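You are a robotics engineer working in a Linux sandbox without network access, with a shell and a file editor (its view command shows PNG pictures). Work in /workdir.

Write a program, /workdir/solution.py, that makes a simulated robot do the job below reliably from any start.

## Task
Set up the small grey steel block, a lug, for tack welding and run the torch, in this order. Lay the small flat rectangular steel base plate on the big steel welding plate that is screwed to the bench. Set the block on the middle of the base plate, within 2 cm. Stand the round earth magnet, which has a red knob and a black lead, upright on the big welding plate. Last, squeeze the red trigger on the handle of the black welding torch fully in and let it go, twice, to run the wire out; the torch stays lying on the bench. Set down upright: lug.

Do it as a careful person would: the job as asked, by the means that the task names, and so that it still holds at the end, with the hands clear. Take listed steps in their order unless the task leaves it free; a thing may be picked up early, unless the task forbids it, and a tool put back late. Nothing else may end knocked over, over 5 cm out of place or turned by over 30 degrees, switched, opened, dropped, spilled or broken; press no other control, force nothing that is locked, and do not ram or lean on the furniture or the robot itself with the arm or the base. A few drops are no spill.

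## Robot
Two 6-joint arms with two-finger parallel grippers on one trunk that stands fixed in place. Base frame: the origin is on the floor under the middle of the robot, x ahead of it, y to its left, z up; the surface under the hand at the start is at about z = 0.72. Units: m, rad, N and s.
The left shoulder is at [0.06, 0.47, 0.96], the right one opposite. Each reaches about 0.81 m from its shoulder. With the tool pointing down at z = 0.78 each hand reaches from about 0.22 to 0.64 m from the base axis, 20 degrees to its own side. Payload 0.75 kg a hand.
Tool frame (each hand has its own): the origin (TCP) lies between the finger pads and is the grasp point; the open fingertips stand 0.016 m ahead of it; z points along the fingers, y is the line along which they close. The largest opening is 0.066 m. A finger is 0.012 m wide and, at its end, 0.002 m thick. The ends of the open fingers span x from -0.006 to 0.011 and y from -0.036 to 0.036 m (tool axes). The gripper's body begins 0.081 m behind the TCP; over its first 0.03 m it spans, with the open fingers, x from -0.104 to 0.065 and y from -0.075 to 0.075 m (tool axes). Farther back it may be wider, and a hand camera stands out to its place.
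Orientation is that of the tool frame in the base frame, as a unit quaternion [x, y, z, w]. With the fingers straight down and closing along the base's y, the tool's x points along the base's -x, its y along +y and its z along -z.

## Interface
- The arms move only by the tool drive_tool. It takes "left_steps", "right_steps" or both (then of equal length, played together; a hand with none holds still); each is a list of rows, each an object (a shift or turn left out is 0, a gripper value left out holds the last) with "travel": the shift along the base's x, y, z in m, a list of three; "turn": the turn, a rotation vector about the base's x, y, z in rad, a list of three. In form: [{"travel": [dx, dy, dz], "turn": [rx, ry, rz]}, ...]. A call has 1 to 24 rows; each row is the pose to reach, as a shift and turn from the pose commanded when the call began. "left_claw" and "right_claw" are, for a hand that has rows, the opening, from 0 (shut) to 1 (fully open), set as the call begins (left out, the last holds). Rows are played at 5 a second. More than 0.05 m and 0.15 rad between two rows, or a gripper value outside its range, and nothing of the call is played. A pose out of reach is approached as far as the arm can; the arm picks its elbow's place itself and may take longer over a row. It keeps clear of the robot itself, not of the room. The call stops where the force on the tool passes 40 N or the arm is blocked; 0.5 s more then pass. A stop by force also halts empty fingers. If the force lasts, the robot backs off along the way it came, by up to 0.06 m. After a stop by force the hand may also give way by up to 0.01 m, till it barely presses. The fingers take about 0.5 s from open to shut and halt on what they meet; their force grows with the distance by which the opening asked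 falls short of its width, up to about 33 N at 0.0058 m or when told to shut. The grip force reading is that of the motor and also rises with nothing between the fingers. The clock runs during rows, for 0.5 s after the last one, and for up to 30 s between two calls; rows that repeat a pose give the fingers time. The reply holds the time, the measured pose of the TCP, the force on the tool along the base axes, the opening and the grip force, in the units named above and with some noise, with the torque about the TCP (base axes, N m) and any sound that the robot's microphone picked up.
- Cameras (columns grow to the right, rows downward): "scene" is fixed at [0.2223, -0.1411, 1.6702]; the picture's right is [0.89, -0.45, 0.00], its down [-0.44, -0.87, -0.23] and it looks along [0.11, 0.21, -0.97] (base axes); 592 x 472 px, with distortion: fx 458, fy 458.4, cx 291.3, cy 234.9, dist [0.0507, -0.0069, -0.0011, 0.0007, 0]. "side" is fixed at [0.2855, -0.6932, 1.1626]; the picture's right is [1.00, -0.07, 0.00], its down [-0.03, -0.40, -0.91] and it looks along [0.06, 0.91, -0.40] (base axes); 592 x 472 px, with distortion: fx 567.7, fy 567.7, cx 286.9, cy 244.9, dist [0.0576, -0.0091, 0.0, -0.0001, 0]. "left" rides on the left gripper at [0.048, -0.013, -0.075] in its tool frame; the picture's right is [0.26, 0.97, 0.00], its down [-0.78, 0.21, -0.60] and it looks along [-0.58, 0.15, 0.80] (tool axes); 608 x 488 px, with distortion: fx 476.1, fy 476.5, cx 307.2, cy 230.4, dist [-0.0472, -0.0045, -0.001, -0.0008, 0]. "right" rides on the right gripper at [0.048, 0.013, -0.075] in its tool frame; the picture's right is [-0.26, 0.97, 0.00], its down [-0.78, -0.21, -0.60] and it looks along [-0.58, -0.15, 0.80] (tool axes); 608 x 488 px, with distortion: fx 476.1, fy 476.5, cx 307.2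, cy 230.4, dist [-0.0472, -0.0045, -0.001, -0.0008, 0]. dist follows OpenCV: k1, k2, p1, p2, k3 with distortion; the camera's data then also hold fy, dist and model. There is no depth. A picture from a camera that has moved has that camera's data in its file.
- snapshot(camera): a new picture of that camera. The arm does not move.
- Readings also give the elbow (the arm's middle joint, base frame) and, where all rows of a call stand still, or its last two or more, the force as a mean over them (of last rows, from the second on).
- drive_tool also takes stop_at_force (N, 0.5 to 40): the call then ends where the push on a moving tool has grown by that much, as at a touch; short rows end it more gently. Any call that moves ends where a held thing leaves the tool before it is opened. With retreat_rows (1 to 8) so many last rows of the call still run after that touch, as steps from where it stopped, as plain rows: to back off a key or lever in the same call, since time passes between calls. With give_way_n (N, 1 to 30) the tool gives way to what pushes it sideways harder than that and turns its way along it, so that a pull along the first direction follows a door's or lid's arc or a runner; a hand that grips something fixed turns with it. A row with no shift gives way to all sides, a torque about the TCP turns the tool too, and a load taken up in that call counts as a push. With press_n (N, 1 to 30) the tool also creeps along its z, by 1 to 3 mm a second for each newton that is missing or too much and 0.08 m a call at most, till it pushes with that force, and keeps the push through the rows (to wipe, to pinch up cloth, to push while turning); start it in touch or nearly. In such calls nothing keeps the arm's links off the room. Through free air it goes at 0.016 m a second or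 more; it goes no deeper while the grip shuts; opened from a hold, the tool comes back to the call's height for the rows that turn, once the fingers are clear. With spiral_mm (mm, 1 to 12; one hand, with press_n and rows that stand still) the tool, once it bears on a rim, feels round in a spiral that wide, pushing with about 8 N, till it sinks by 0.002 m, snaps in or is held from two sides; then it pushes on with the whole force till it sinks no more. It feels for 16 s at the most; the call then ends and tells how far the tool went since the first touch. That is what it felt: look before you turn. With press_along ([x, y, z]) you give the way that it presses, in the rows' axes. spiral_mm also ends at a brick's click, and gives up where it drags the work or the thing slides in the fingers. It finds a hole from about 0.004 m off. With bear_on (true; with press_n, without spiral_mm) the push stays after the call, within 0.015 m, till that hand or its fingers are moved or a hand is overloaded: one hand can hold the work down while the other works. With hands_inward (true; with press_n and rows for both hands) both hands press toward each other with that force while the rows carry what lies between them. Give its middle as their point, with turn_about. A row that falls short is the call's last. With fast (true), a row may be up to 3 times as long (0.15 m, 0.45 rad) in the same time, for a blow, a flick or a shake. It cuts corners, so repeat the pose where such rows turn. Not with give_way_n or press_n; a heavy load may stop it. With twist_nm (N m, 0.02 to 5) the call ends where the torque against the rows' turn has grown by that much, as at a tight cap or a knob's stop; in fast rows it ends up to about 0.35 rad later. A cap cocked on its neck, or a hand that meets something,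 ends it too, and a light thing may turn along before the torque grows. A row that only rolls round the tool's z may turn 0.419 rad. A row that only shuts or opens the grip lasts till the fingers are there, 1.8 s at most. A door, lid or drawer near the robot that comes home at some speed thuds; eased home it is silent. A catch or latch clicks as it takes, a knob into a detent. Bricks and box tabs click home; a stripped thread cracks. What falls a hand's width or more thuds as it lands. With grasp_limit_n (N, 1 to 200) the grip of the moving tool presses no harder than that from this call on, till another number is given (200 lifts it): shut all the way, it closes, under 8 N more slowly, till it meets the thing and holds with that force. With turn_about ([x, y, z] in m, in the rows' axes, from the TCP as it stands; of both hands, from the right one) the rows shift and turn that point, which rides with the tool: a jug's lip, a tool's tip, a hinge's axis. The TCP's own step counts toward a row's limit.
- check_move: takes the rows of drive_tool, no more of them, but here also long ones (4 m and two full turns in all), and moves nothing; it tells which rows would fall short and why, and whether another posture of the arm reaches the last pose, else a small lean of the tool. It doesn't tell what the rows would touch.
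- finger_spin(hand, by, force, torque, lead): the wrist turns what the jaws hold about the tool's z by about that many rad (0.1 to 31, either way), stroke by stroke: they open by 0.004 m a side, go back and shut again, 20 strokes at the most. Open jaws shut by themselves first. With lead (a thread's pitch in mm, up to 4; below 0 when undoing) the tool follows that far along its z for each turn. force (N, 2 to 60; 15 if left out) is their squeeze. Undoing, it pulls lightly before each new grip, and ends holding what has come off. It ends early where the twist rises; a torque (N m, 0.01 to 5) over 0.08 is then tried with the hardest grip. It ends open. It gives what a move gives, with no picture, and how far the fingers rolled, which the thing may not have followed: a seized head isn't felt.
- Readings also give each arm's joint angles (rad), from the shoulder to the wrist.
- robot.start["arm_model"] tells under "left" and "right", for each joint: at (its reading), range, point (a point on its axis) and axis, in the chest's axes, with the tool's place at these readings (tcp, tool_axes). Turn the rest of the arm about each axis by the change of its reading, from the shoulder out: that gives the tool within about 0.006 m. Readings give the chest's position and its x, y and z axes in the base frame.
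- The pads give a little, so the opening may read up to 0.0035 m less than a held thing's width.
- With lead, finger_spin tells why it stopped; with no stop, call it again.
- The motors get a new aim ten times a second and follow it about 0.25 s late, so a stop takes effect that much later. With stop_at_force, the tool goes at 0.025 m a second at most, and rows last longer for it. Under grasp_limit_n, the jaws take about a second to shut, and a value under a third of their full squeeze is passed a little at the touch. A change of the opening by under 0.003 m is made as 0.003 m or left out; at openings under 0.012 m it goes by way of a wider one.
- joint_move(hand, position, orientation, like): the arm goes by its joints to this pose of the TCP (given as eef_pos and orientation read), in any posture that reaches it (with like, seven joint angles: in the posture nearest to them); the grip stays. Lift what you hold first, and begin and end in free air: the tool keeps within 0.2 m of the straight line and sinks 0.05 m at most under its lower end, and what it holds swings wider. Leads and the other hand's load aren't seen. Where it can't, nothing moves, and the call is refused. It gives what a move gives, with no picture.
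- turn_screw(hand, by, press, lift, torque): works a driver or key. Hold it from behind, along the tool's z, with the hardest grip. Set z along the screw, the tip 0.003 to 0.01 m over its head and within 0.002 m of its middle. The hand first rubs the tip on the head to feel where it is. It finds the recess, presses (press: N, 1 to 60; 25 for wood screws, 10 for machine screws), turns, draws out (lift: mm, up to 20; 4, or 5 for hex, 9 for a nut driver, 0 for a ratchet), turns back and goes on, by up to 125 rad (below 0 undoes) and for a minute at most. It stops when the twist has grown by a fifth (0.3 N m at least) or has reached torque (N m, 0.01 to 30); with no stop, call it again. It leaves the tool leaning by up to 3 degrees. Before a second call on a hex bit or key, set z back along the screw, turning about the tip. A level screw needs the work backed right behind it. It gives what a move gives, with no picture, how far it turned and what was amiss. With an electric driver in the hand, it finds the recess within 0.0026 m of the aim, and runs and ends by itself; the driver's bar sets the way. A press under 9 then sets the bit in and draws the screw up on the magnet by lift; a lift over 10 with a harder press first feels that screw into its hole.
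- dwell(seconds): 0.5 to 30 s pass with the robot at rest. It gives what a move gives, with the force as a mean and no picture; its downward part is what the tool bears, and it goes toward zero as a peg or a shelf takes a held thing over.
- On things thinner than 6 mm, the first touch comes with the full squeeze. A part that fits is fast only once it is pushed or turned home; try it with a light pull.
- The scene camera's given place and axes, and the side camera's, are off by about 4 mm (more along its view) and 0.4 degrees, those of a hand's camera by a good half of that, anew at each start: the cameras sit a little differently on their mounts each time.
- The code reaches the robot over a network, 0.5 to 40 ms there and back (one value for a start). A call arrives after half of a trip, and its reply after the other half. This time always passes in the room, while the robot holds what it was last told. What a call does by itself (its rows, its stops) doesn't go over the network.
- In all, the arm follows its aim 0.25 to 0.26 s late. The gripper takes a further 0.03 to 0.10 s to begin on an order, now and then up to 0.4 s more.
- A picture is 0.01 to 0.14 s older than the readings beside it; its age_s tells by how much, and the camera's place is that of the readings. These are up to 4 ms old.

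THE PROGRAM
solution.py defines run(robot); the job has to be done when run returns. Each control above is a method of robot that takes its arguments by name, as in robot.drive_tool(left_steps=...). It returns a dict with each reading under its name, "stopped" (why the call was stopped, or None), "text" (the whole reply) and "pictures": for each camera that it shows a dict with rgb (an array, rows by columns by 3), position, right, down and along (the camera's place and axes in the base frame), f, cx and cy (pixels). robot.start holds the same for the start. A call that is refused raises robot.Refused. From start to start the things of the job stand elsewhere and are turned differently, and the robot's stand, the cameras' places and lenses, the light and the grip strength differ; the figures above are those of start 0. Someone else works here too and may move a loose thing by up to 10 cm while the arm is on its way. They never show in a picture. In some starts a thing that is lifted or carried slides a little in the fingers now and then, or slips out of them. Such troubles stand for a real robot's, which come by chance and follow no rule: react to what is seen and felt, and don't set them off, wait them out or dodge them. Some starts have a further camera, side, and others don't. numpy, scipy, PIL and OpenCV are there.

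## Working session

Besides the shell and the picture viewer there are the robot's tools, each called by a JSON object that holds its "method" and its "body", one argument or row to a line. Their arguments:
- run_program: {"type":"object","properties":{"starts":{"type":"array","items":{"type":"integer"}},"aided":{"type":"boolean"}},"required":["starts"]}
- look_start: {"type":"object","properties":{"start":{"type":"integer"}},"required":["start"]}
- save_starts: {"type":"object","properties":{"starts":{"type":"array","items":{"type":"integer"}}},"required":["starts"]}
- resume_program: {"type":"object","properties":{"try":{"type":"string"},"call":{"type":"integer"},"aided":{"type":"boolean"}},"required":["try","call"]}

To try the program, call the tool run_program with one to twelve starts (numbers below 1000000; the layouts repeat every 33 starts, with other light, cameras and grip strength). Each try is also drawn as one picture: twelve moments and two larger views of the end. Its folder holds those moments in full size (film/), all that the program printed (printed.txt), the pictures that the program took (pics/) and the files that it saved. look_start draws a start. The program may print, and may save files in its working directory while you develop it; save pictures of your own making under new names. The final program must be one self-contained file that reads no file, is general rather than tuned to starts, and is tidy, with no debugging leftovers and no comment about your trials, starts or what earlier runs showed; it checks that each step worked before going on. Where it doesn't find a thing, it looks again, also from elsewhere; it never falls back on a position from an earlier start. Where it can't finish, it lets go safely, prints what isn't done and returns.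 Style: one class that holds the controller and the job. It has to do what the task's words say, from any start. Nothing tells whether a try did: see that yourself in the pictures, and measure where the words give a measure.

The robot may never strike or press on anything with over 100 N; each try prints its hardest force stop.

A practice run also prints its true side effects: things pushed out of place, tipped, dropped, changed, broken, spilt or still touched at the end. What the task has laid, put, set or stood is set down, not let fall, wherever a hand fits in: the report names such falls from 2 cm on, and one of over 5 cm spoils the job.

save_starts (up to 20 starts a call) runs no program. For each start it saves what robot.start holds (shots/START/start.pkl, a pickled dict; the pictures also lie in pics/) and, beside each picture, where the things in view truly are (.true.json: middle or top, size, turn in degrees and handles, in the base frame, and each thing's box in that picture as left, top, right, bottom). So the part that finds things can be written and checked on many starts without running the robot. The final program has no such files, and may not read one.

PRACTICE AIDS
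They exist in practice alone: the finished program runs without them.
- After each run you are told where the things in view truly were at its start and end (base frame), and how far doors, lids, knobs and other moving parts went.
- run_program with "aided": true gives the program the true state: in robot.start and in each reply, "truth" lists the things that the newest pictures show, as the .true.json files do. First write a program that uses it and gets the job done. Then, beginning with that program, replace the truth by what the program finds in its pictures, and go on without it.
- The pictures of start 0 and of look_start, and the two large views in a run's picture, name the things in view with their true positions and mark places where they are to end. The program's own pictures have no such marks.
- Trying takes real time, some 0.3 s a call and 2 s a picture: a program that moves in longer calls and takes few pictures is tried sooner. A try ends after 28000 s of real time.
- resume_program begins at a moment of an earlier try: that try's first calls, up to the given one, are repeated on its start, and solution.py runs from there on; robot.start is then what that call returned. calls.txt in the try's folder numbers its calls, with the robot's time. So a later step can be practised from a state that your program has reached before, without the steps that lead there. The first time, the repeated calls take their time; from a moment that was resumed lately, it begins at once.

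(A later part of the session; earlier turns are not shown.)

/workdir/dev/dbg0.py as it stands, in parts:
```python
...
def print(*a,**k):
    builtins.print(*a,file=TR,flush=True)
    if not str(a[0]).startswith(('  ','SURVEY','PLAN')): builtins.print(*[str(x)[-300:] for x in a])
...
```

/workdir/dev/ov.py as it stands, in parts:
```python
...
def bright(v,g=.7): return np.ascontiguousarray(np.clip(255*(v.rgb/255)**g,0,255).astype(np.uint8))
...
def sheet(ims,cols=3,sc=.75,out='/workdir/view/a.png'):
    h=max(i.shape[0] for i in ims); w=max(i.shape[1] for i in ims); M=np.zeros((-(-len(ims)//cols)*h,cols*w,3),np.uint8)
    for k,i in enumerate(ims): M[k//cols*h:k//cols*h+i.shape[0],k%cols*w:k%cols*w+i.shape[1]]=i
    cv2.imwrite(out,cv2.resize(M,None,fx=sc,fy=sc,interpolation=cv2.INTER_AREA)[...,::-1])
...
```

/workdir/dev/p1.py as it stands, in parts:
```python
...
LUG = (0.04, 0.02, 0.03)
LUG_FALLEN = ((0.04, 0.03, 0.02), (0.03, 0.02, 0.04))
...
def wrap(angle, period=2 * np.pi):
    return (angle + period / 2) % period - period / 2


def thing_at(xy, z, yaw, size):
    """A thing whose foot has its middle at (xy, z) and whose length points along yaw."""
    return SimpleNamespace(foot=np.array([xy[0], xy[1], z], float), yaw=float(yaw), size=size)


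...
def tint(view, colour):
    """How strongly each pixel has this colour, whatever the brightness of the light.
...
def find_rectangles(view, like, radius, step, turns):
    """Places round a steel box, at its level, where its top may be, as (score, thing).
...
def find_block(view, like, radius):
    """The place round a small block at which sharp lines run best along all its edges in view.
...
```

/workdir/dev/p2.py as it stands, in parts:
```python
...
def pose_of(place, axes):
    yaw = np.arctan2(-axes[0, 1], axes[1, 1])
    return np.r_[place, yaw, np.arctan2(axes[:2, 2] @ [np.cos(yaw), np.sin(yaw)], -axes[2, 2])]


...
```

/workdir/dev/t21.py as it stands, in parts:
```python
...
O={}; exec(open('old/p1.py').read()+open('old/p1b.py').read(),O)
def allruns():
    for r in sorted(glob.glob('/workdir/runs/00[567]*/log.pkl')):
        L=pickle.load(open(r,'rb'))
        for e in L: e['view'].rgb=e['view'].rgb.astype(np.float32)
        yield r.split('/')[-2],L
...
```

```bash
cd /workdir/dev; cat p3.py
```

```text
# ---------------------------------------------------------------- the job

FRICTION = np.array([0.002, 0.016, 0.0065, 0.001, 0.002, 0.002])   # lag of each joint, rad
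NAMES = {BASE_PLATE: "base plate", LUG: "lug", MAGNET: "earth magnet", TORCH_HANDLE: "torch"}
GRIP_WIDTHS = {BASE_PLATE: (0.0555, 0.0615), MAGNET: (0.027, 0.034)}


class Setback(Exception):
    """A move or a grasp went wrong; the job lets go, looks again and tries anew."""


class Job:
    """Drives the arms, watches the bench and works through the steps."""

    def __init__(self, robot):
        self.robot, self.reading = robot, robot.start
        self.arms = {}
        for hand in HANDS:
            place, axes = self.read_pose(hand)
            view = make_view(robot.start["pictures"][hand])
            mount = (axes.T @ (view.pos - place), axes.T @ view.rot)
            self.arms[hand] = SimpleNamespace(
                joints=joint_angles(hand, place, axes), side=np.zeros(6), friction=FRICTION,
                tilt=np.eye(3), rise=0.0,
                given_mount=mount, mount=mount, mount_share=0.6, parked=False, holding=False)
        self.plate = None
        self.things = {}
        self.squeezes = 0

    # ---- moving

    def read_pose(self, hand):
        return (np.array(self.reading[f"{hand}_eef_pos"]),
                Rotation.from_quat(self.reading[f"{hand}_orientation"]).as_matrix())

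    def true_pose(self, hand):
        """The reading, less the errors of height and tilt that the hand's camera has shown."""
        place, axes = self.read_pose(hand)
        return place + self.arms[hand].rise * UP, self.arms[hand].tilt @ axes

    def pose(self, hand):
        return pose_of(*self.true_pose(hand))

    def aim(self, hand):
        """The pose that the hand strives for: its own in free air, a deeper one in touch."""
        arm = self.arms[hand]
        place, axes = tool_pose(hand, arm.joints)
        return pose_of(place + arm.rise * UP, arm.tilt @ axes)

    def width(self, hand):
        return self.reading[f"{hand}_width"]

    def play(self, hand, rows, **options):
        """One call of drive_tool; the last row is repeated so that the arm comes to rest."""
        steps = [{"travel": list(map(float, travel)), "turn": list(map(float, turn))}
                 for travel, turn in rows + rows[-1:]]
        self.reading = self.robot.drive_tool(**{f"{hand}_steps": steps}, **options)
        if self.reading["stopped"]:
            self.arms[hand].joints = joint_angles(hand, *self.read_pose(hand))
            self.arms[hand].side = np.zeros(6)
            raise Setback(f"the {hand} hand {self.reading['stopped']}")

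    def drive(self, hand, stops, touching=False, stride=0.03):
        """Go through these stops, leading each joint by its friction.

        In free air the next move starts from the reading, so that errors do not add up;
        in touch it starts from the aim, so that the push stays.
        """
        arm = self.arms[hand]
        arm.parked = False
        path = path_through(hand, [self.aim(hand), *stops], stride)
        first, first_side = arm.joints, arm.side
        orders = [first + first_side * arm.friction]
        for q in joint_angles(hand, path[:, :3] - arm.rise * UP, arm.tilt.T @ tool_axes(path)):
            arm.joints, arm.side = q, np.clip(arm.side + (q - arm.joints) / 0.002, -1, 1)
            order = q + arm.side * arm.friction
            travel, turn = np.linalg.norm(step_between(hand, orders[-1], order), axis=1)
            count = 1 + int(max(travel / 0.045, turn / 0.14))
            orders += list(np.linspace(orders[-1], order, count + 1)[1:])
        for begin in range(0, len(orders) - 1, 23):
            self.play(hand, [step_between(hand, orders[begin], order)
                             for order in orders[begin + 1:begin + 24]])
        if not touching:
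            arm.joints = joint_angles(hand, *self.read_pose(hand))
            if not arm.holding and np.abs(q - first).max() < 0.2:
                lag = 0.15 * (q - arm.joints) * (arm.side - first_side)
                arm.friction = np.clip(arm.friction + lag, 0.4 * FRICTION, 1.6 * FRICTION)

    def move(self, hand, goal, within=np.inf, stride=0.02):
        """Go straight to a pose in free air, and correct until it is met within a distance."""
        places = []
        for _ in range(3):
            self.drive(hand, [goal], stride=stride)
            places.append(self.pose(hand)[:3])
            if np.linalg.norm(places[-1] - goal[:3]) < within:
                return
        if np.linalg.norm(places[-1] - goal[:3]) > max(0.006, np.linalg.norm(places[-1] - places[0])):
            raise Setback(f"something is in the way of the {hand} hand")

    def travel(self, hand, goal):
        """Take the empty hand to a pose, over whatever is in the way."""
        self.drive(hand, best_route(hand, self.aim(hand), goal, self.obstacles()))

    def set_fingers(self, hand, opening):
        """Open (1) or shut (0) the fingers, and give them time; returns their width."""
        self.play(hand, [(np.zeros(3), np.zeros(3))] * 3, **{f"{hand}_claw": opening})
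        return self.width(hand)

    def touch_down(self, hand, goal):
        """Lower the hand to a pose, and on until something bears it."""
        self.drive(hand, [raised(goal, 0.004)], touching=True, stride=0.008)
        for _ in range(9):
            before = self.pose(hand)[2]
            self.drive(hand, [raised(self.aim(hand), -0.005)], touching=True)
            if before - self.pose(hand)[2] < 0.002 and before - self.aim(hand)[2] > 0.005:
                return
        raise Setback("nothing was there to bear the hand")

    def let_go(self, hand):
        """Ease off the push, open the fingers and draw them back."""
        arm = self.arms[hand]
        if arm.holding:
            self.drive(hand, [raised(self.aim(hand), 0.002)], touching=True)
        self.set_fingers(hand, 1.0)
        arm.holding = False
        self.move(hand, backed(self.pose(hand), 0.06), stride=0.015)

    def recover(self):
        """Set down whatever a hand still holds, and take the hands off the work."""
        for hand, arm in self.arms.items():
            if not arm.parked:
                arm.holding = arm.holding and self.width(hand) > 0.01
                if arm.holding:
                    self.touch_down(hand, raised(self.pose(hand), -0.02))
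                self.let_go(hand)

    def park(self):
        """Fold the arms over the platform, where they hide nothing of the bench."""
        for hand, arm in self.arms.items():
            if not arm.parked:
                arm.tilt, arm.rise = np.eye(3), 0.0
                self.travel(hand, PARKED[hand])
                arm.parked = True

    def obstacles(self, without=()):
        boxes = [(thing_at((0, 0), 0, 0, None), PLATFORM)]
        if self.plate is not None:
            boxes += [(self.plate, box) for box in FIXTURES]
        for kind, thing in self.things.items():
            if kind not in without:
                boxes += [(thing, box) for box in TORCH] if kind == TORCH_HANDLE else [extent(thing)]
        return boxes

    # ---- looking

    def look(self, camera):
        """A new view; a hand's camera is placed by where it sees its own fingertips."""
        view = make_view(self.robot.snapshot(camera=camera)["pictures"][camera])
        if camera not in HANDS:
            return view
        arm, shut = self.arms[camera], (OPENING - self.width(camera)) / 2
        if shut < 0.0005:
            view.pos, view.rot = arm.given_mount
            fingers = [("dark", FINGER_OUTLINE * [1, side, 1]) for side in (-1, 1)]
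            change, share = fit_camera(view, fingers, view.pos, np.repeat([0.003, 0.004], 3),
                                       (32, 16, 8, 4, 2.5), closed=False)
            if share > arm.mount_share:
                fitted = moved_view(view, view.pos, change)
                arm.mount, arm.mount_share = (fitted.pos, fitted.rot), share
        view.pos, view.rot = arm.mount
        for side in (-1, 1):
            hide(view, (np.vstack([FINGER_OUTLINE, FINGER_ROOT]) - [0, shut, 0]) * [1, side, 1], 5)
        place, axes = self.true_pose(camera)
        view.pos, view.rot = place + axes @ view.pos, axes @ view.rot
        return view

    def sight(self, hand, thing, radius):
        """Find a thing again with the hand's camera, and learn how far off the hand's reading is."""
        arm, view = self.arms[hand], self.look(hand)
        seen = closer_look(view, thing, self.true_pose(hand)[0], radius)
        if seen is None:
            raise Setback("the thing is not where it was")
        thing, turn, rise = seen
        arm.tilt, arm.rise = turn @ arm.tilt, arm.rise + rise
        return thing

    # ---- handling

    def approach(self, hand, thing, turn, lean, shift=np.zeros(3)):
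        """Bring the open fingers just over a thing, by sight; returns it and the pose on it."""
        def grasp():
            return grasp_pose(thing.size, to_base(thing, shift), thing.yaw + turn, lean)

        self.travel(hand, backed(grasp(), 0.085, 0.025))
        thing = self.sight(hand, thing, 0.04)
        clear = {BASE_PLATE: 0.016, MAGNET: 0.035}.get(thing.size, 0.03)
        self.move(hand, backed(grasp(), clear + 0.012))
        for _ in range(4):
            thing = self.sight(hand, thing, 0.0)
            self.move(hand, backed(grasp(), clear), 0.003, stride=0.008)
            miss = (self.pose(hand) - grasp())[:3] @ tool_axes(grasp())
            if abs(miss[1]) < (0.0008 if thing.size == BASE_PLATE else 0.002):
                break
        return thing, grasp()

    def pick(self, hand, thing, turn, lean):
        """Take hold of a thing; returns it as the hand's camera saw it."""
        thing, grasp = self.approach(hand, thing, turn, lean)
        if thing.size == BASE_PLATE:
            self.drive(hand, [raised(grasp, -0.003)], touching=True, stride=0.006)
        else:
            self.move(hand, grasp, 0.003, stride=0.008)
        across = thing.size[1] if abs(np.cos(turn)) > 0.7 else thing.size[0]
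        least, most = GRIP_WIDTHS.get(thing.size, (across - 0.0045, across + 0.002))
        if not least < self.set_fingers(hand, 0.0) < most:
            raise Setback(f"the fingers shut to {self.width(hand)} m")
        self.arms[hand].holding = True
        return thing

    def transfer(self, kind, plan):
        """Take a thing, carry it low and set it down as planned."""
        hand, goal = plan.hand, plan.goal
        thing = self.pick(hand, self.things[kind], plan.turn, plan.lean)
        held, start = self.width(hand), self.pose(hand)
        place = grasp_pose(thing.size, goal.foot, goal.yaw + plan.turn, plan.lean)
        underside = to_base(thing, top_face(thing.size) * [1, 1, 0])
        load = np.c_[(underside - start[:3]) @ tool_axes(start), np.zeros(4)]
        obstacles = self.obstacles((kind, BASE_PLATE) if kind == LUG else (kind,))
        up, across, _ = best_route(hand, start, place, obstacles, load)
        self.move(hand, up, 0.008, stride=0.01)
        self.drive(hand, [across], stride=0.02)
        if kind == LUG:
            self.move(hand, backed(place, 0.045, 0.015))
            self.look(hand)
        self.move(hand, raised(place, 0.022), 0.005)
        if self.width(hand) < held - 0.005:
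            raise Setback("it has slipped from the fingers")
        self.touch_down(hand, place)
        self.let_go(hand)
        self.things[kind] = goal
        self.move(hand, backed(place, 0.085, 0.025))
        self.look(hand)

    def drag(self, stages, onward):
        """Slide the base plate, with the fingertips on its top, to where it can be taken."""
        thing, obstacles = self.things[BASE_PLATE], self.obstacles((BASE_PLATE,))
        distance = np.linalg.norm(stages - thing.foot, axis=1)
        turn = round(thing.yaw / YAWS[1]) % len(YAWS)
        shift = stages[(np.minimum(onward[:, turn], 20) + 30 * distance).argmin()] - thing.foot
        ends = thing.foot + BASE_PLATE[2] * UP + [0 * shift, shift]
        costs = np.array([grasp_costs(hand, BASE_PLATE, ends, YAWS, obstacles).sum(0)
                          for hand in HANDS])
        if np.isinf(costs.min()):
            raise Setback("no hand can get at the base plate")
        hand, yaw, lean = np.unravel_index(costs.argmin(), costs.shape)
        hand, yaw, lean = HANDS[hand], YAWS[yaw], LEANS[lean]
        self.travel(hand, backed(grasp_pose(BASE_PLATE, ends[0], yaw, lean), 0.075, 0.02))
        thing = self.sight(hand, thing, 0.04)
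        press = grasp_pose(BASE_PLATE, thing.foot + BASE_PLATE[2] * UP, yaw, lean)
        self.move(hand, backed(press, 0.025))
        self.sight(hand, thing, 0.0)
        self.set_fingers(hand, 0.35)
        self.touch_down(hand, press)
        pushed = raised(self.aim(hand), -0.006)
        self.drive(hand, [pushed, pushed + np.r_[shift, 0, 0]], touching=True, stride=0.008)
        self.move(hand, raised(self.pose(hand), 0.03))
        self.let_go(hand)

    # ---- the steps

    def goals(self, kind):
        """The feet at which a thing may be set down, and how unwelcome each is."""
        if kind == LUG:
            return to_base(self.things[BASE_PLATE], [[0, 0, BASE_PLATE[2]]]), np.zeros(1)
        if kind == BASE_PLATE:
            spots = corners(np.linspace(-0.11, 0.04, 6), np.linspace(-0.07, 0.05, 5), (0.012,))
            return to_base(self.plate, spots), 4 * np.abs(spots[:, 0] + 0.08) + 3 * spots[:, 1]
        spots = corners(np.linspace(0.03, 0.12, 4), np.linspace(-0.1, 0.08, 7), (0.012,))
        feet = to_base(self.plate, spots)
        free = np.linalg.norm(feet - self.things[BASE_PLATE].foot, axis=1) > 0.11
        return feet[free], 4 * (0.12 - spots[free, 0])

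    def in_place(self, kind):
        foot = self.things[kind].foot
        if kind == LUG:
            return np.linalg.norm((foot - self.things[BASE_PLATE].foot)[:2]) < 0.014
        return bool(np.all(np.abs(to_local(self.plate, foot)[:2] + [0.01, 0.01]) < [0.15, 0.11]))

    def bring(self, kind):
        """Move a thing to its place, or to a stage on the bench from which it can get there."""
        thing = self.things[kind]
        obstacles = self.obstacles((kind, BASE_PLATE) if kind == LUG else (kind,))
        feet, prices = self.goals(kind)
        prices = np.tile(prices[:, None], len(YAWS))
        plan = best_transfer(thing, feet, prices, obstacles)
        if plan.cost > 3:
            stages = corners(np.arange(0.28, 0.62, 0.03), np.arange(-0.2, 0.25, 0.03), (BENCH_Z,))
            room = distance_to(self.obstacles((kind,)) + [extent(self.plate)], stages)
            stages = stages[room > thing.size[0] / 2 + 0.02]
            detour = 1.5 + 2 * np.linalg.norm(stages - thing.foot, axis=1)[:, None]
            onward = onward_costs(thing.size, stages, feet, prices, obstacles) + detour
            plan = min(plan, best_transfer(thing, stages, onward, obstacles), key=lambda p: p.cost)
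        if np.isfinite(plan.cost):
            self.transfer(kind, plan)
        else:
            self.drag(stages, onward)

    def run_wire(self):
        """Squeeze the trigger against the handle until that has been done twice."""
        torch, obstacles = self.things[TORCH_HANDLE], self.obstacles((TORCH_HANDLE,))
        shifts = corners((0, -0.015, 0.015), (0, -0.007), (0,))
        costs = np.array([grasp_costs(hand, TORCH_HANDLE, to_base(torch, shifts),
                                      torch.yaw + YAWS[::18], obstacles) for hand in HANDS])
        costs += 30 * np.abs(shifts).sum(1)[:, None, None]
        hand, shift, turn, lean = np.unravel_index(costs.argmin(), costs.shape)
        hand = HANDS[hand]
        grasp = self.approach(hand, torch, turn * np.pi, LEANS[lean], shifts[shift])[1]
        self.move(hand, grasp, 0.002, stride=0.008)
        while self.squeezes < 2:
            if not 0.031 < self.set_fingers(hand, 0.0) < 0.0395:
                raise Setback(f"the trigger did not go in; the fingers shut to {self.width(hand)} m")
            self.squeezes += 1
            self.set_fingers(hand, 1.0)
        self.move(hand, backed(grasp, 0.06), stride=0.015)

    def work(self):
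        for _ in range(10):
            try:
                self.park()
                self.survey()
                undone = [kind for kind in (BASE_PLATE, LUG, MAGNET) if not self.in_place(kind)]
                if undone:
                    self.bring(undone[0])
                elif self.squeezes < 2:
                    self.run_wire()
                else:
                    print("The job is done.")
                    return
            except Setback as setback:
                print(f"Trying again: {setback}.")
                self.recover()


def run(robot):
    Job(robot).work()
```

```bash
cd /workdir/dev; cat common.py; echo ----; cat t18.py; echo ----; cat t16.py; echo ----; cat t22.py; echo; echo ---; cat t21.py | head -30; echo ---; cat t13.py | head -20; echo ---; cat ov.py; ls old; ls /workdir /workdir/runs* 2>/dev/null | head -40
```

```text
import numpy as np, cv2, pickle, json, glob, os
from scipy.spatial.transform import Rotation as Rot
class Cam:
    def __init__(s,p):
        s.rgb=p['rgb']; s.p=np.array(p['position'],float)
        s.R=Rot.from_matrix(np.array([p['right'],p['down'],p['along']],float).T).as_matrix()
        s.K=np.array([[p['f'],0,p['cx']],[0,p.get('fy',p['f']),p['cy']],[0,0,1.]]); s.dist=np.array(p.get('dist',[0]*5),float)
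    def proj(s,X):
        X=np.asarray(X,float); c=(X-s.p)@s.R
        z=np.maximum(c[...,2],1e-3); x=c[...,0]/z; y=c[...,1]/z
        k1,k2,p1,p2,k3=s.dist; r2=np.minimum(x*x+y*y,2); g=1+r2*(k1+r2*(k2+r2*k3))
        return np.stack([s.K[0,0]*(x*g+2*p1*x*y+p2*(r2+2*x*x))+s.K[0,2], s.K[1,1]*(y*g+p1*(r2+2*y*y)+2*p2*x*y)+s.K[1,2]],-1)
    def rays(s,uv):
        n=cv2.undistortPoints(np.asarray(uv,float).reshape(-1,1,2),s.K,s.dist).reshape(-1,2)
        return np.c_[n,np.ones(len(n))]@s.R.T
    def on(s,uv,z):
        d=s.rays(uv); return s.p+d*((z-s.p[2])/d[:,2])[:,None]
def loadpic(f):
    p=json.load(open(f.replace('.png','.json'))); p['rgb']=cv2.imread(f)[...,::-1].copy(); return p
def start(i):
    s=pickle.load(open(f'/workdir/shots/{i}/start.pkl','rb')); T={}
    for f in glob.glob(f'/workdir/shots/{i}/pics/*.true.json'):
        for t in json.load(open(f))['things']: T[t['name']]=t
    return s,T
STARTS=sorted(int(os.path.basename(p)) for p in glob.glob('/workdir/shots/*'))
def save(f,rgb): cv2.imwrite(f,np.ascontiguousarray(rgb[...,::-1]))
----
from ov import *
from common import start,STARTS
from multiprocessing import Pool
import sys,time
cv2.setNumThreads(1)
np.set_printoptions(suppress=True,precision=2,linewidth=200)
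TN={TORCH_HANDLE:'torch trigger',MAGNET:'earth magnet',BASE_PLATE:'steel base plate',LUG:'steel lug'}
CAM=sys.argv[1]
def box(f,b): return to_base(f,corners(*b))
def one(i):
    s,T=start(i); v=make_view(s['pictures'][CAM]); t0=time.time()
    hide(v,corners(*PLATFORM),2)
    for h in HANDS:
        p=np.array(s[h+'_eef_pos']); e=np.array(s[h+'_elbow']); ax=Rotation.from_quat(s[h+'_orientation']).as_matrix(); w=p-ax[:,2]*.2
        cube=corners((-1,1),(-1,1),(-1,1))
        for a,b,r in ((SHOULDER[h],e,.035),(e,w,.03),(w,p-ax[:,2]*.12,.035)): hide(v,np.vstack([a+cube*r,b+cube*r]),1)
        hide(v,p+corners((-.12,.07),(-.03,.03),(-.14,-.07))@ax.T,1); hide(v,p+corners((-.025,.025),(-.075,.075),(-.11,-.03))@ax.T,1); hide(v,p+corners((-.01,.01),(-.04,.04),(-.03,.016))@ax.T,1)
    c=find_rectangles(v, thing_at((0.55, 0), BENCH_Z, 0, WELDING_PLATE), 0.6, 0.006,np.radians(np.arange(0, 180, 3)))
    second=[a for a,b in c if np.linalg.norm(b.foot-c[0][1].foot)>.08][:1]
    W=find_welding_plate(v); y=np.radians(T['welding plate']['yaw']); p=np.array(T['welding plate']['top'])+about(2,y)@[.01,.01,0]
    out=f'{i:4d} W {c[0][0]:.2f}/{(second or [0])[0]:.2f}'
    if W is None: return out
    out+=f' {np.linalg.norm((W.foot-p)[:2])*1000:.0f}mm {np.degrees(wrap(W.yaw-y)):.1f}'
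    for k,n in TN.items():
        t=T[n]; p=np.array(t['centre'])
        if k==TORCH_HANDLE: p=p+.016*np.array(t['axis'])
        if k==BASE_PLATE:
            for b in FIXTURES: hide(v,box(W,b),2)
        c=[x for x in find_things(v,k,BENCH_Z,(.42,0),.55) if distance_to([(W,b) for b in FIXTURES],x[1].foot+.03*UP)>.005]; c.sort(key=lambda x:-x[0])
        ok=lambda x: np.linalg.norm((x[1].foot-p)[:2])<.025
        good=[x for x in c if ok(x) and (k!=TORCH_HANDLE or abs(wrap(x[1].yaw-y))<.3)]; bad=[x for x in c if not ok(x) and np.linalg.norm((x[1].foot-p)[:2])>.03]
        out+=f' | {good[0][0] if good else 0:.2f}/{bad[0][0] if bad else 0:.2f}'+(f'{to_local(W,bad[0][1].foot)[:2]}' if bad and bad[0][0]>.4 else '')
        if good:
            g=good[0][1]
            for f,b in ([(g,b) for b in TORCH] if k==TORCH_HANDLE else [extent(g)]): hide(v,box(f,b),2)
            if k!=MAGNET: out+=f" {np.degrees(wrap(g.yaw-(y if k==TORCH_HANDLE else np.radians(t['yaw'])),np.pi)):.0f}"
    return out+f' {time.time()-t0:.0f}s'
if __name__=='__main__':
    with Pool(2) as P: print('\n'.join(P.map(one,STARTS if CAM=='scene' else STARTS[::3])))
----
from t13 import *
import time
np.set_printoptions(suppress=True,precision=2,linewidth=200)
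def truth(T,n,size): t=T[n]; return thing_at(t['centre'],t['foot_top_z'][0],np.radians(t['yaw']),size)
def split(c,p,r=.015,R=.03):
    g=[x for x in c if np.linalg.norm((x[1].foot-p.foot)[:2])<r]; b=[x for x in c if np.linalg.norm((x[1].foot-p.foot)[:2])>R]
    return (g[0] if g else (0,p)),(b[0] if b else (0,p))
ims=[]
for r,L in runs():
    for e in [e for e in L if e['cam']=='scene'][:5]:
        B=truth(e['T'],'steel base plate',BASE_PLATE)
        if not on_steel(B): continue
        W=e['plate']; c=find_rectangles(e['view'],thing_at(W.foot,PLATE_Z,0,BASE_PLATE),.22,.002,np.radians(np.arange(0,180,6)))
        g,b=split(c,B); print(r,e['n'],f'scene B on W {g[0]:.2f} bad {b[0]:.2f}',to_local(W,b[1].foot)[:2],(g[1].foot-B.foot)[:2]*1000,round(np.degrees(wrap(g[1].yaw-B.yaw,np.pi))))
    E=[e for e in L if e['cam']!='scene' and 'thing' not in e]
    k=[i for i,e in enumerate(E) if e['things'][LUG].foot[2]>.735][0]
    for e in (E[k-2],E[k]):
        B=e['things'][BASE_PLATE]; v=e['view']
        c=find_rectangles(v,B,.04,.001,B.yaw+np.radians(np.arange(-12,13,4))); t=c[0][1]; _,b=split(c,t,R=.012)
        t2,turn,rise,sh=fit_thing(v,t,e['pose'][0],[0.01, 0.01, 0.006, 0.03, 0.03,.1],(12,6,3))
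        v2=moved_view(v,e['pose'][0],np.r_[0,0,rise,Rotation.from_matrix(turn).as_rotvec()]); im=bright(v); draw(im,v2,t2,(0,255,0))
        print('   hand',e['n'],f'{c[0][0]:.2f} bad {b[0]:.2f} share {sh:.2f}',(t2.foot-t.foot)*1000,f'rise {rise*1000:.1f}',np.degrees(Rotation.from_matrix(turn).as_rotvec()))
        if e is E[k]:
            for size in (LUG,)+LUG_FALLEN:
                t0=time.time(); c=find_rectangles(v2,thing_at(t2.foot,t2.foot[2]+.008,0,size),.055,.001,np.radians(np.arange(0,180,5)),True); l=c[0][1]; _,b=split(c,l,R=.01)
                if size==LUG: draw(im,v2,l,(255,0,255))
                print('      lug',size,f'{c[0][0]:.2f} bad {b[0]:.2f}',to_local(t2,l.foot)[:2]*1000,f'{time.time()-t0:.1f}s')
            T=[x for x in L if x['cam']=='scene' and x['n']>e['n']][0]['T']; print('      true',to_local(thing_at(truth(T,'steel base plate',BASE_PLATE).foot,0,t2.yaw,0),truth(T,'steel lug',LUG).foot)[:2]*1000)
        ims.append(im[:330,60:550])
sheet(ims,4,.8)
----
from t21 import *
import time
def wire(im,v,t,col):
    c=to_base(t,corners((-t.size[0]/2,t.size[0]/2),(-t.size[1]/2,t.size[1]/2),(0,t.size[2]))); p=project(v,c)
    for i in range(8):
        for k in (1,2,4):
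            if not i&k:
                for u in np.linspace(0,1,12): x,y=p[i]*(1-u)+p[i+k]*u; cv2.circle(im,(int(x*8),int(y*8)),8,col if i&1 else (255,255,0),-1,cv2.LINE_AA,3)
if __name__=='__main__':
  ims=[]
  for r,L in allruns():
    E=[e for e in L if e['cam']!='scene' and 'thing' not in e and e['things'][LUG].foot[2]>.735][:1]
    for e in L:
        if any(e is x for x in E): t=e['things'][LUG]; rad=.04
        elif 'thing' in e and e['thing'].size==LUG: t=e['thing']; rad=e['radius'] or .012
        else: continue
        v=e['view']; t0=time.time(); c=[find_block(v,thing_at(t.foot,t.foot[2],t.yaw,p),rad) for p in (LUG,*LUG_FALLEN)]; dt=time.time()-t0
        away=find_block(v,thing_at(t.foot+[0,.07,0],t.foot[2],t.yaw,LUG),.02)[0]
        print(r,e['n'],rad,np.array([x[0] for x in c]),f'away {away:.2f}',(c[0][1].foot-t.foot)[:2]*1000,f'{dt:.1f}s')
        if rad>.02:
            im=bright(v); wire(im,v,c[0][1],(0,255,0)); cv2.putText(im,f"{r[4:]} {e['n']}",(150,250),0,.6,(0,255,255),2); ims.append(im[:260,150:460])
  sheet(ims,6,.85)

---
from ov import *
import ov,os
np.set_printoptions(suppress=True,precision=2,linewidth=200)
O={}; exec(open('old/p1.py').read()+open('old/p1b.py').read(),O)
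def allruns():
    for r in sorted(glob.glob('/workdir/runs/00[567]*/log.pkl')):
        L=pickle.load(open(r,'rb'))
        for e in L: e['view'].rgb=e['view'].rgb.astype(np.float32)
        yield r.split('/')[-2],L
if __name__=='__main__':
  newt=ov.tint
  for r,L in allruns():
    e=[e for e in L if e['cam']=='scene'][1 if len(L)>6 else 0]; v=e['view']; W=e['plate']
    if W is not None:
        t=tint(v,'steel'); f=lambda x,y: np.median(sample(t,project(v,to_base(W,corners(x,y,(.012,)))[None])))
        xs=np.linspace(-.1,.1,20)
        print(r,'W contrast',np.array([f(xs,[-.125])-f(xs,[-.175]),f([.175],xs)-f([.225],xs),f([-.175],xs)-f([-.22],xs)]),find_rectangles(v,W,.03,.006,[W.yaw])[0][0])
    for e in L:
        if 'thing' not in e or e['thing'].size!=LUG or not e['radius']: continue
        t=e['thing']; v=e['view']; a=O['closer_look'](v,t,e['pose'][0],.04)
        if not a: continue
        out=f"   {e['n']}"
        for name in ('new','old','lines'):
            ov.tint=(lambda v,c: O['tint'](v,c)*.7) if name=='old' else newt
            c=ov.find_rectangles(v,t,.04,.001,t.yaw+np.radians(np.arange(-88,89,4)),name=='lines')
            d=[np.linalg.norm((x[1].foot-a[0].foot)[:2])<.006 and abs(wrap(x[1].yaw-a[0].yaw,np.pi))<.2 for x in c]
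            fall=max((ov.find_rectangles(v,thing_at(t.foot,t.foot[2],0,p),.04,.001,t.yaw+np.radians(np.arange(-88,89,4)),name=='lines') or [[0]])[0][0] for p in LUG_FALLEN)
            out+=f' | {name} good {max([x[0] for x,k in zip(c,d) if k]+[0]):.2f} bad {max([x[0] for x,k in zip(c,d) if not k]+[0]):.2f} fallen {fall:.2f}'
        ov.tint=newt
        print(out)
---
from ov import *
import os
def runs():
    for r in sorted(glob.glob('/workdir/runs/007*')):
        L=pickle.load(open(r+'/log.pkl','rb'))
        for e in L: e['view'].rgb=e['view'].rgb.astype(np.float32)
        yield os.path.basename(r),L
if __name__=='__main__':
    A=[];B=[];C=[]
    for r,L in runs():
        E=[e for e in L if e['cam']!='scene' and 'thing' not in e]
        k=[i for i,e in enumerate(E) if e['things'][LUG].foot[2]>.735][0]
        for lst,e in ((A,E[k-2]),(B,E[k-1]),(C,E[k])):
            im=bright(e['view']); draw(im,e['view'],e['things'][BASE_PLATE],(255,255,0)); cv2.putText(im,f"{r} #{e['n']}",(5,25),0,.8,(0,255,255),2); lst.append(im)
    sheet(A[:3]+B[:3]+C[:3],3,.9); sheet(A[3:]+B[3:]+C[3:],3,.9,'/workdir/view/b.png')
---
"""python ov.py RUN [n ...] : hand views of a run with the start guess (yellow) and the fit (green)"""
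import sys,pickle,glob
exec(open('/workdir/dev/p1.py').read()+open('/workdir/dev/p1b.py').read()+open('/workdir/dev/p2.py').read())
def load(run):
    L=pickle.load(open(sorted(glob.glob(f'/workdir/runs/{run}*/log.pkl'),key=len)[0],'rb'))
    for e in L: e['view'].rgb=e['view'].rgb.astype(np.float32)
    return L
def bright(v,g=.7): return np.ascontiguousarray(np.clip(255*(v.rgb/255)**g,0,255).astype(np.uint8))
def draw(im,v,t,col):
    for c,p in coloured_parts(t):
        px=project(v,outline(v,to_base(t,p))[0])
        for x,y in px[::2]:
            if abs(x)<3000 and abs(y)<3000: cv2.circle(im,(int(x*8),int(y*8)),7,col,-1,cv2.LINE_AA,3)
def sheet(ims,cols=3,sc=.75,out='/workdir/view/a.png'):
    h=max(i.shape[0] for i in ims); w=max(i.shape[1] for i in ims); M=np.zeros((-(-len(ims)//cols)*h,cols*w,3),np.uint8)
    for k,i in enumerate(ims): M[k//cols*h:k//cols*h+i.shape[0],k%cols*w:k%cols*w+i.shape[1]]=i
    cv2.imwrite(out,cv2.resize(M,None,fx=sc,fy=sc,interpolation=cv2.INTER_AREA)[...,::-1])
if __name__=='__main__':
    L=load(sys.argv[1]); ns=[int(a) for a in sys.argv[2:]]; ims=[]
    for e in L:
        if (e['n'] in ns) or (not ns and 'thing' in e):
            v=e['view']; im=bright(v); im[v.usable==0]=im[v.usable==0]*[1,1,.5]; txt=f"#{e['n']}"
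            if 'thing' in e:
                draw(im,v,e['thing'],(255,255,0)); r=closer_look(v,e['thing'],e['pose'][0],e['radius'])
                if r:
                    v2=moved_view(v,e['pose'][0],np.r_[0,0,r[2],Rotation.from_matrix(r[1]).as_rotvec()]); draw(im,v2,r[0],(0,255,0))
                else: txt+=' none'
            cv2.putText(im,txt,(5,25),0,.8,(0,255,255),2); ims.append(im)
    sheet(ims[:12],3 if len(ims)<10 else 4,.75 if len(ims)<10 else .6)
dbg0.py
p1.py
p1b.py
p2.py
p3.py
/workdir:
dev
pics
runs
shots
solution.py
start0
view

/workdir/runs:
003_start0
004_start0
005_start1
006_start2
006_start28
006_start30
006_start7
007_start12
007_start16
007_start2
007_start22
007_start30
007_start8
008_start16
009_start8
010_start8
```

View /workdir/start0/pics/000_scene.png

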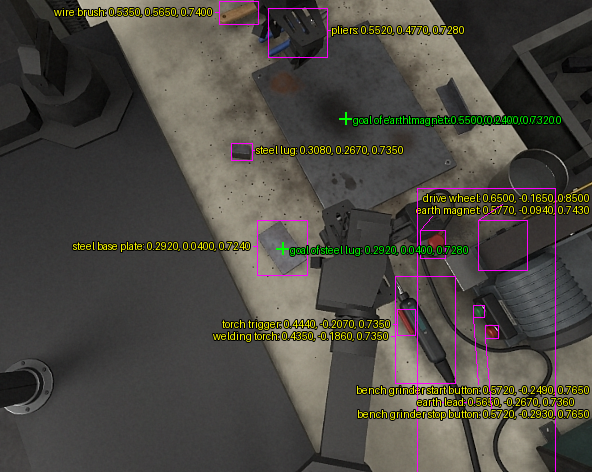

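```bash
cd /workdir/dev; cat > t23.py <<'E'
from t21 import *
import time
for r,L in allruns():
    for e in L:
        if 'thing' not in e or e['thing'].size!=LUG or not e['radius']: continue
        t=e['thing']; v=e['view']; a=O['closer_look'](v,t,e['pose'][0],.04)
        nxt=[x for x in L if x['n']>e['n'] and 'thing' in x and x['thing'].size==LUG and not x['radius']]
        out=f"{r} {e['n']} lean {np.degrees(pose_of(*e['pose'])[4]):.0f} old {(a[0].foot-t.foot)[:2]*1000 if a else None}"
        for p in (LUG,*LUG_FALLEN):
            c=find_rectangles(v,thing_at(t.foot,t.foot[2],0,p),.04,.001,t.yaw+np.radians(np.arange(-88,89,4))); c.sort(key=lambda x:-x[0])
            if not c: out+=' | -'; continue
            b=[x for x in c if np.linalg.norm(x[1].foot-c[0][1].foot)>.008 or abs(wrap(x[1].yaw-c[0][1].yaw,np.pi))>.4]
            out+=f' | {c[0][0]:.2f}/{b[0][0] if b else 0:.2f}'+(f' {(c[0][1].foot-t.foot)[:2]*1000} {np.degrees(c[0][1].yaw-t.yaw):.0f}' if p==LUG else '')
        c=[find_block(v,thing_at(t.foot,t.foot[2],t.yaw,p),.04) for p in (LUG,*LUG_FALLEN)]
        print(out,'wire',np.array([x[0] for x in c]),(c[0][1].foot-t.foot)[:2]*1000,f'{np.degrees(c[0][1].yaw-t.yaw):.0f}')
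E
python t23.py
```

```text
005_start1 39 lean -10 old [ -1.21 -10.9 ] | 0.98/0.74 [ -1.04 -10.39] 4 | 0.79/0.77 | 0.74/0.67 wire [0.47 0.31 0.41] [  0. -11.] 4
006_start2 28 lean -9 old [-31.79 -29.89] | - | - | 0.46/0.46 wire [0.31 0.23 0.38] [40. 12.] 60
006_start2 37 lean -9 old [-1.45 -3.83] | 0.98/0.76 [-2.73 -2.93] 4 | 0.78/0.77 | 0.72/0.71 wire [0.5  0.37 0.49] [-4. -5.] 4
006_start28 27 lean 40 old [ 7.44 -6.05] | 0.77/0.57 [12.57 -1.45] 0 | 0.67/0.56 | 0.74/0.59 wire [0.41 0.31 0.27] [10. -1.] 4
006_start7 29 lean 0 old [-2.03 -2.92] | 0.98/0.69 [-3.21 -3.84] 0 | 0.77/0.74 | 0.67/0.63 wire [0.56 0.34 0.44] [-3. -5.] 0
007_start12 28 lean -9 old [-2.6   1.77] | 0.98/0.73 [-1.45  1.7 ] 0 | 0.75/0.71 | 0.73/0.68 wire [0.44 0.33 0.4 ] [-3.  2.] 0
007_start16 29 lean 9 old [1.1  2.12] | 0.76/0.69 [-1.55  1.26] -12 | 0.62/0.60 | 0.61/0.60 wire [0.49 0.31 0.39] [0. 2.] 0
007_start2 34 lean -9 old [ 0.05 -4.17] | 0.98/0.73 [-0.77 -3.52] 4 | 0.80/0.77 | 0.70/0.69 wire [0.43 0.31 0.37] [-2. -5.] 4
007_start22 45 lean -0 old [-0.11  2.2 ] | 0.98/0.73 [-2.07  1.93] 4 | 0.82/0.82 | 0.78/0.69 wire [0.5  0.33 0.3 ] [-2.  1.] 4
007_start22 53 lean 42 old [-21.36 -12.35] | 0.37/0.00 [-21.94  -9.14] 8 | - | 0.35/0.34 wire [0.24 0.27 0.22] [-25. -27.] -72
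007_start22 66 lean 42 old [-4.37 -4.85] | 0.32/0.00 [-21.89 -11.04] 16 | - | 0.35/0.35 wire [0.27 0.26 0.25] [-26. -25.] -72
007_start30 40 lean 9 old [-13.69  -0.24] | 0.47/0.43 [-1.41 -2.83] 0 | 0.45/0.44 | 0.54/0.53 wire [0.42 0.29 0.33] [-1. -2.] 0
007_start8 45 lean -1 old [1.3  1.84] | 0.98/0.77 [-0.35  3.98] -4 | 0.76/0.74 | 0.78/0.70 wire [0.35 0.28 0.29] [0. 4.] 0
```

```bash
cd /workdir/dev; cat > t24.py <<'E'
from t22 import *
ims=[]
for r,L in allruns():
    for e in L:
        if (r,e['n']) not in [('007_start22',53),('007_start22',66),('007_start30',40),('007_start16',29),('006_start28',27),('007_start8',45)]: continue
        v=e['view']; im=bright(v); t=tint(v,'steel'); tt=cv2.applyColorMap(np.clip((t+.15)*1000,0,255).astype(np.uint8),cv2.COLORMAP_JET)[...,::-1]
        ims+= [np.vstack([im[:260,130:480],tt[:260,130:480]])]
sheet(ims,6,.75)
E
python t24.py
```

```text
(no output)
```

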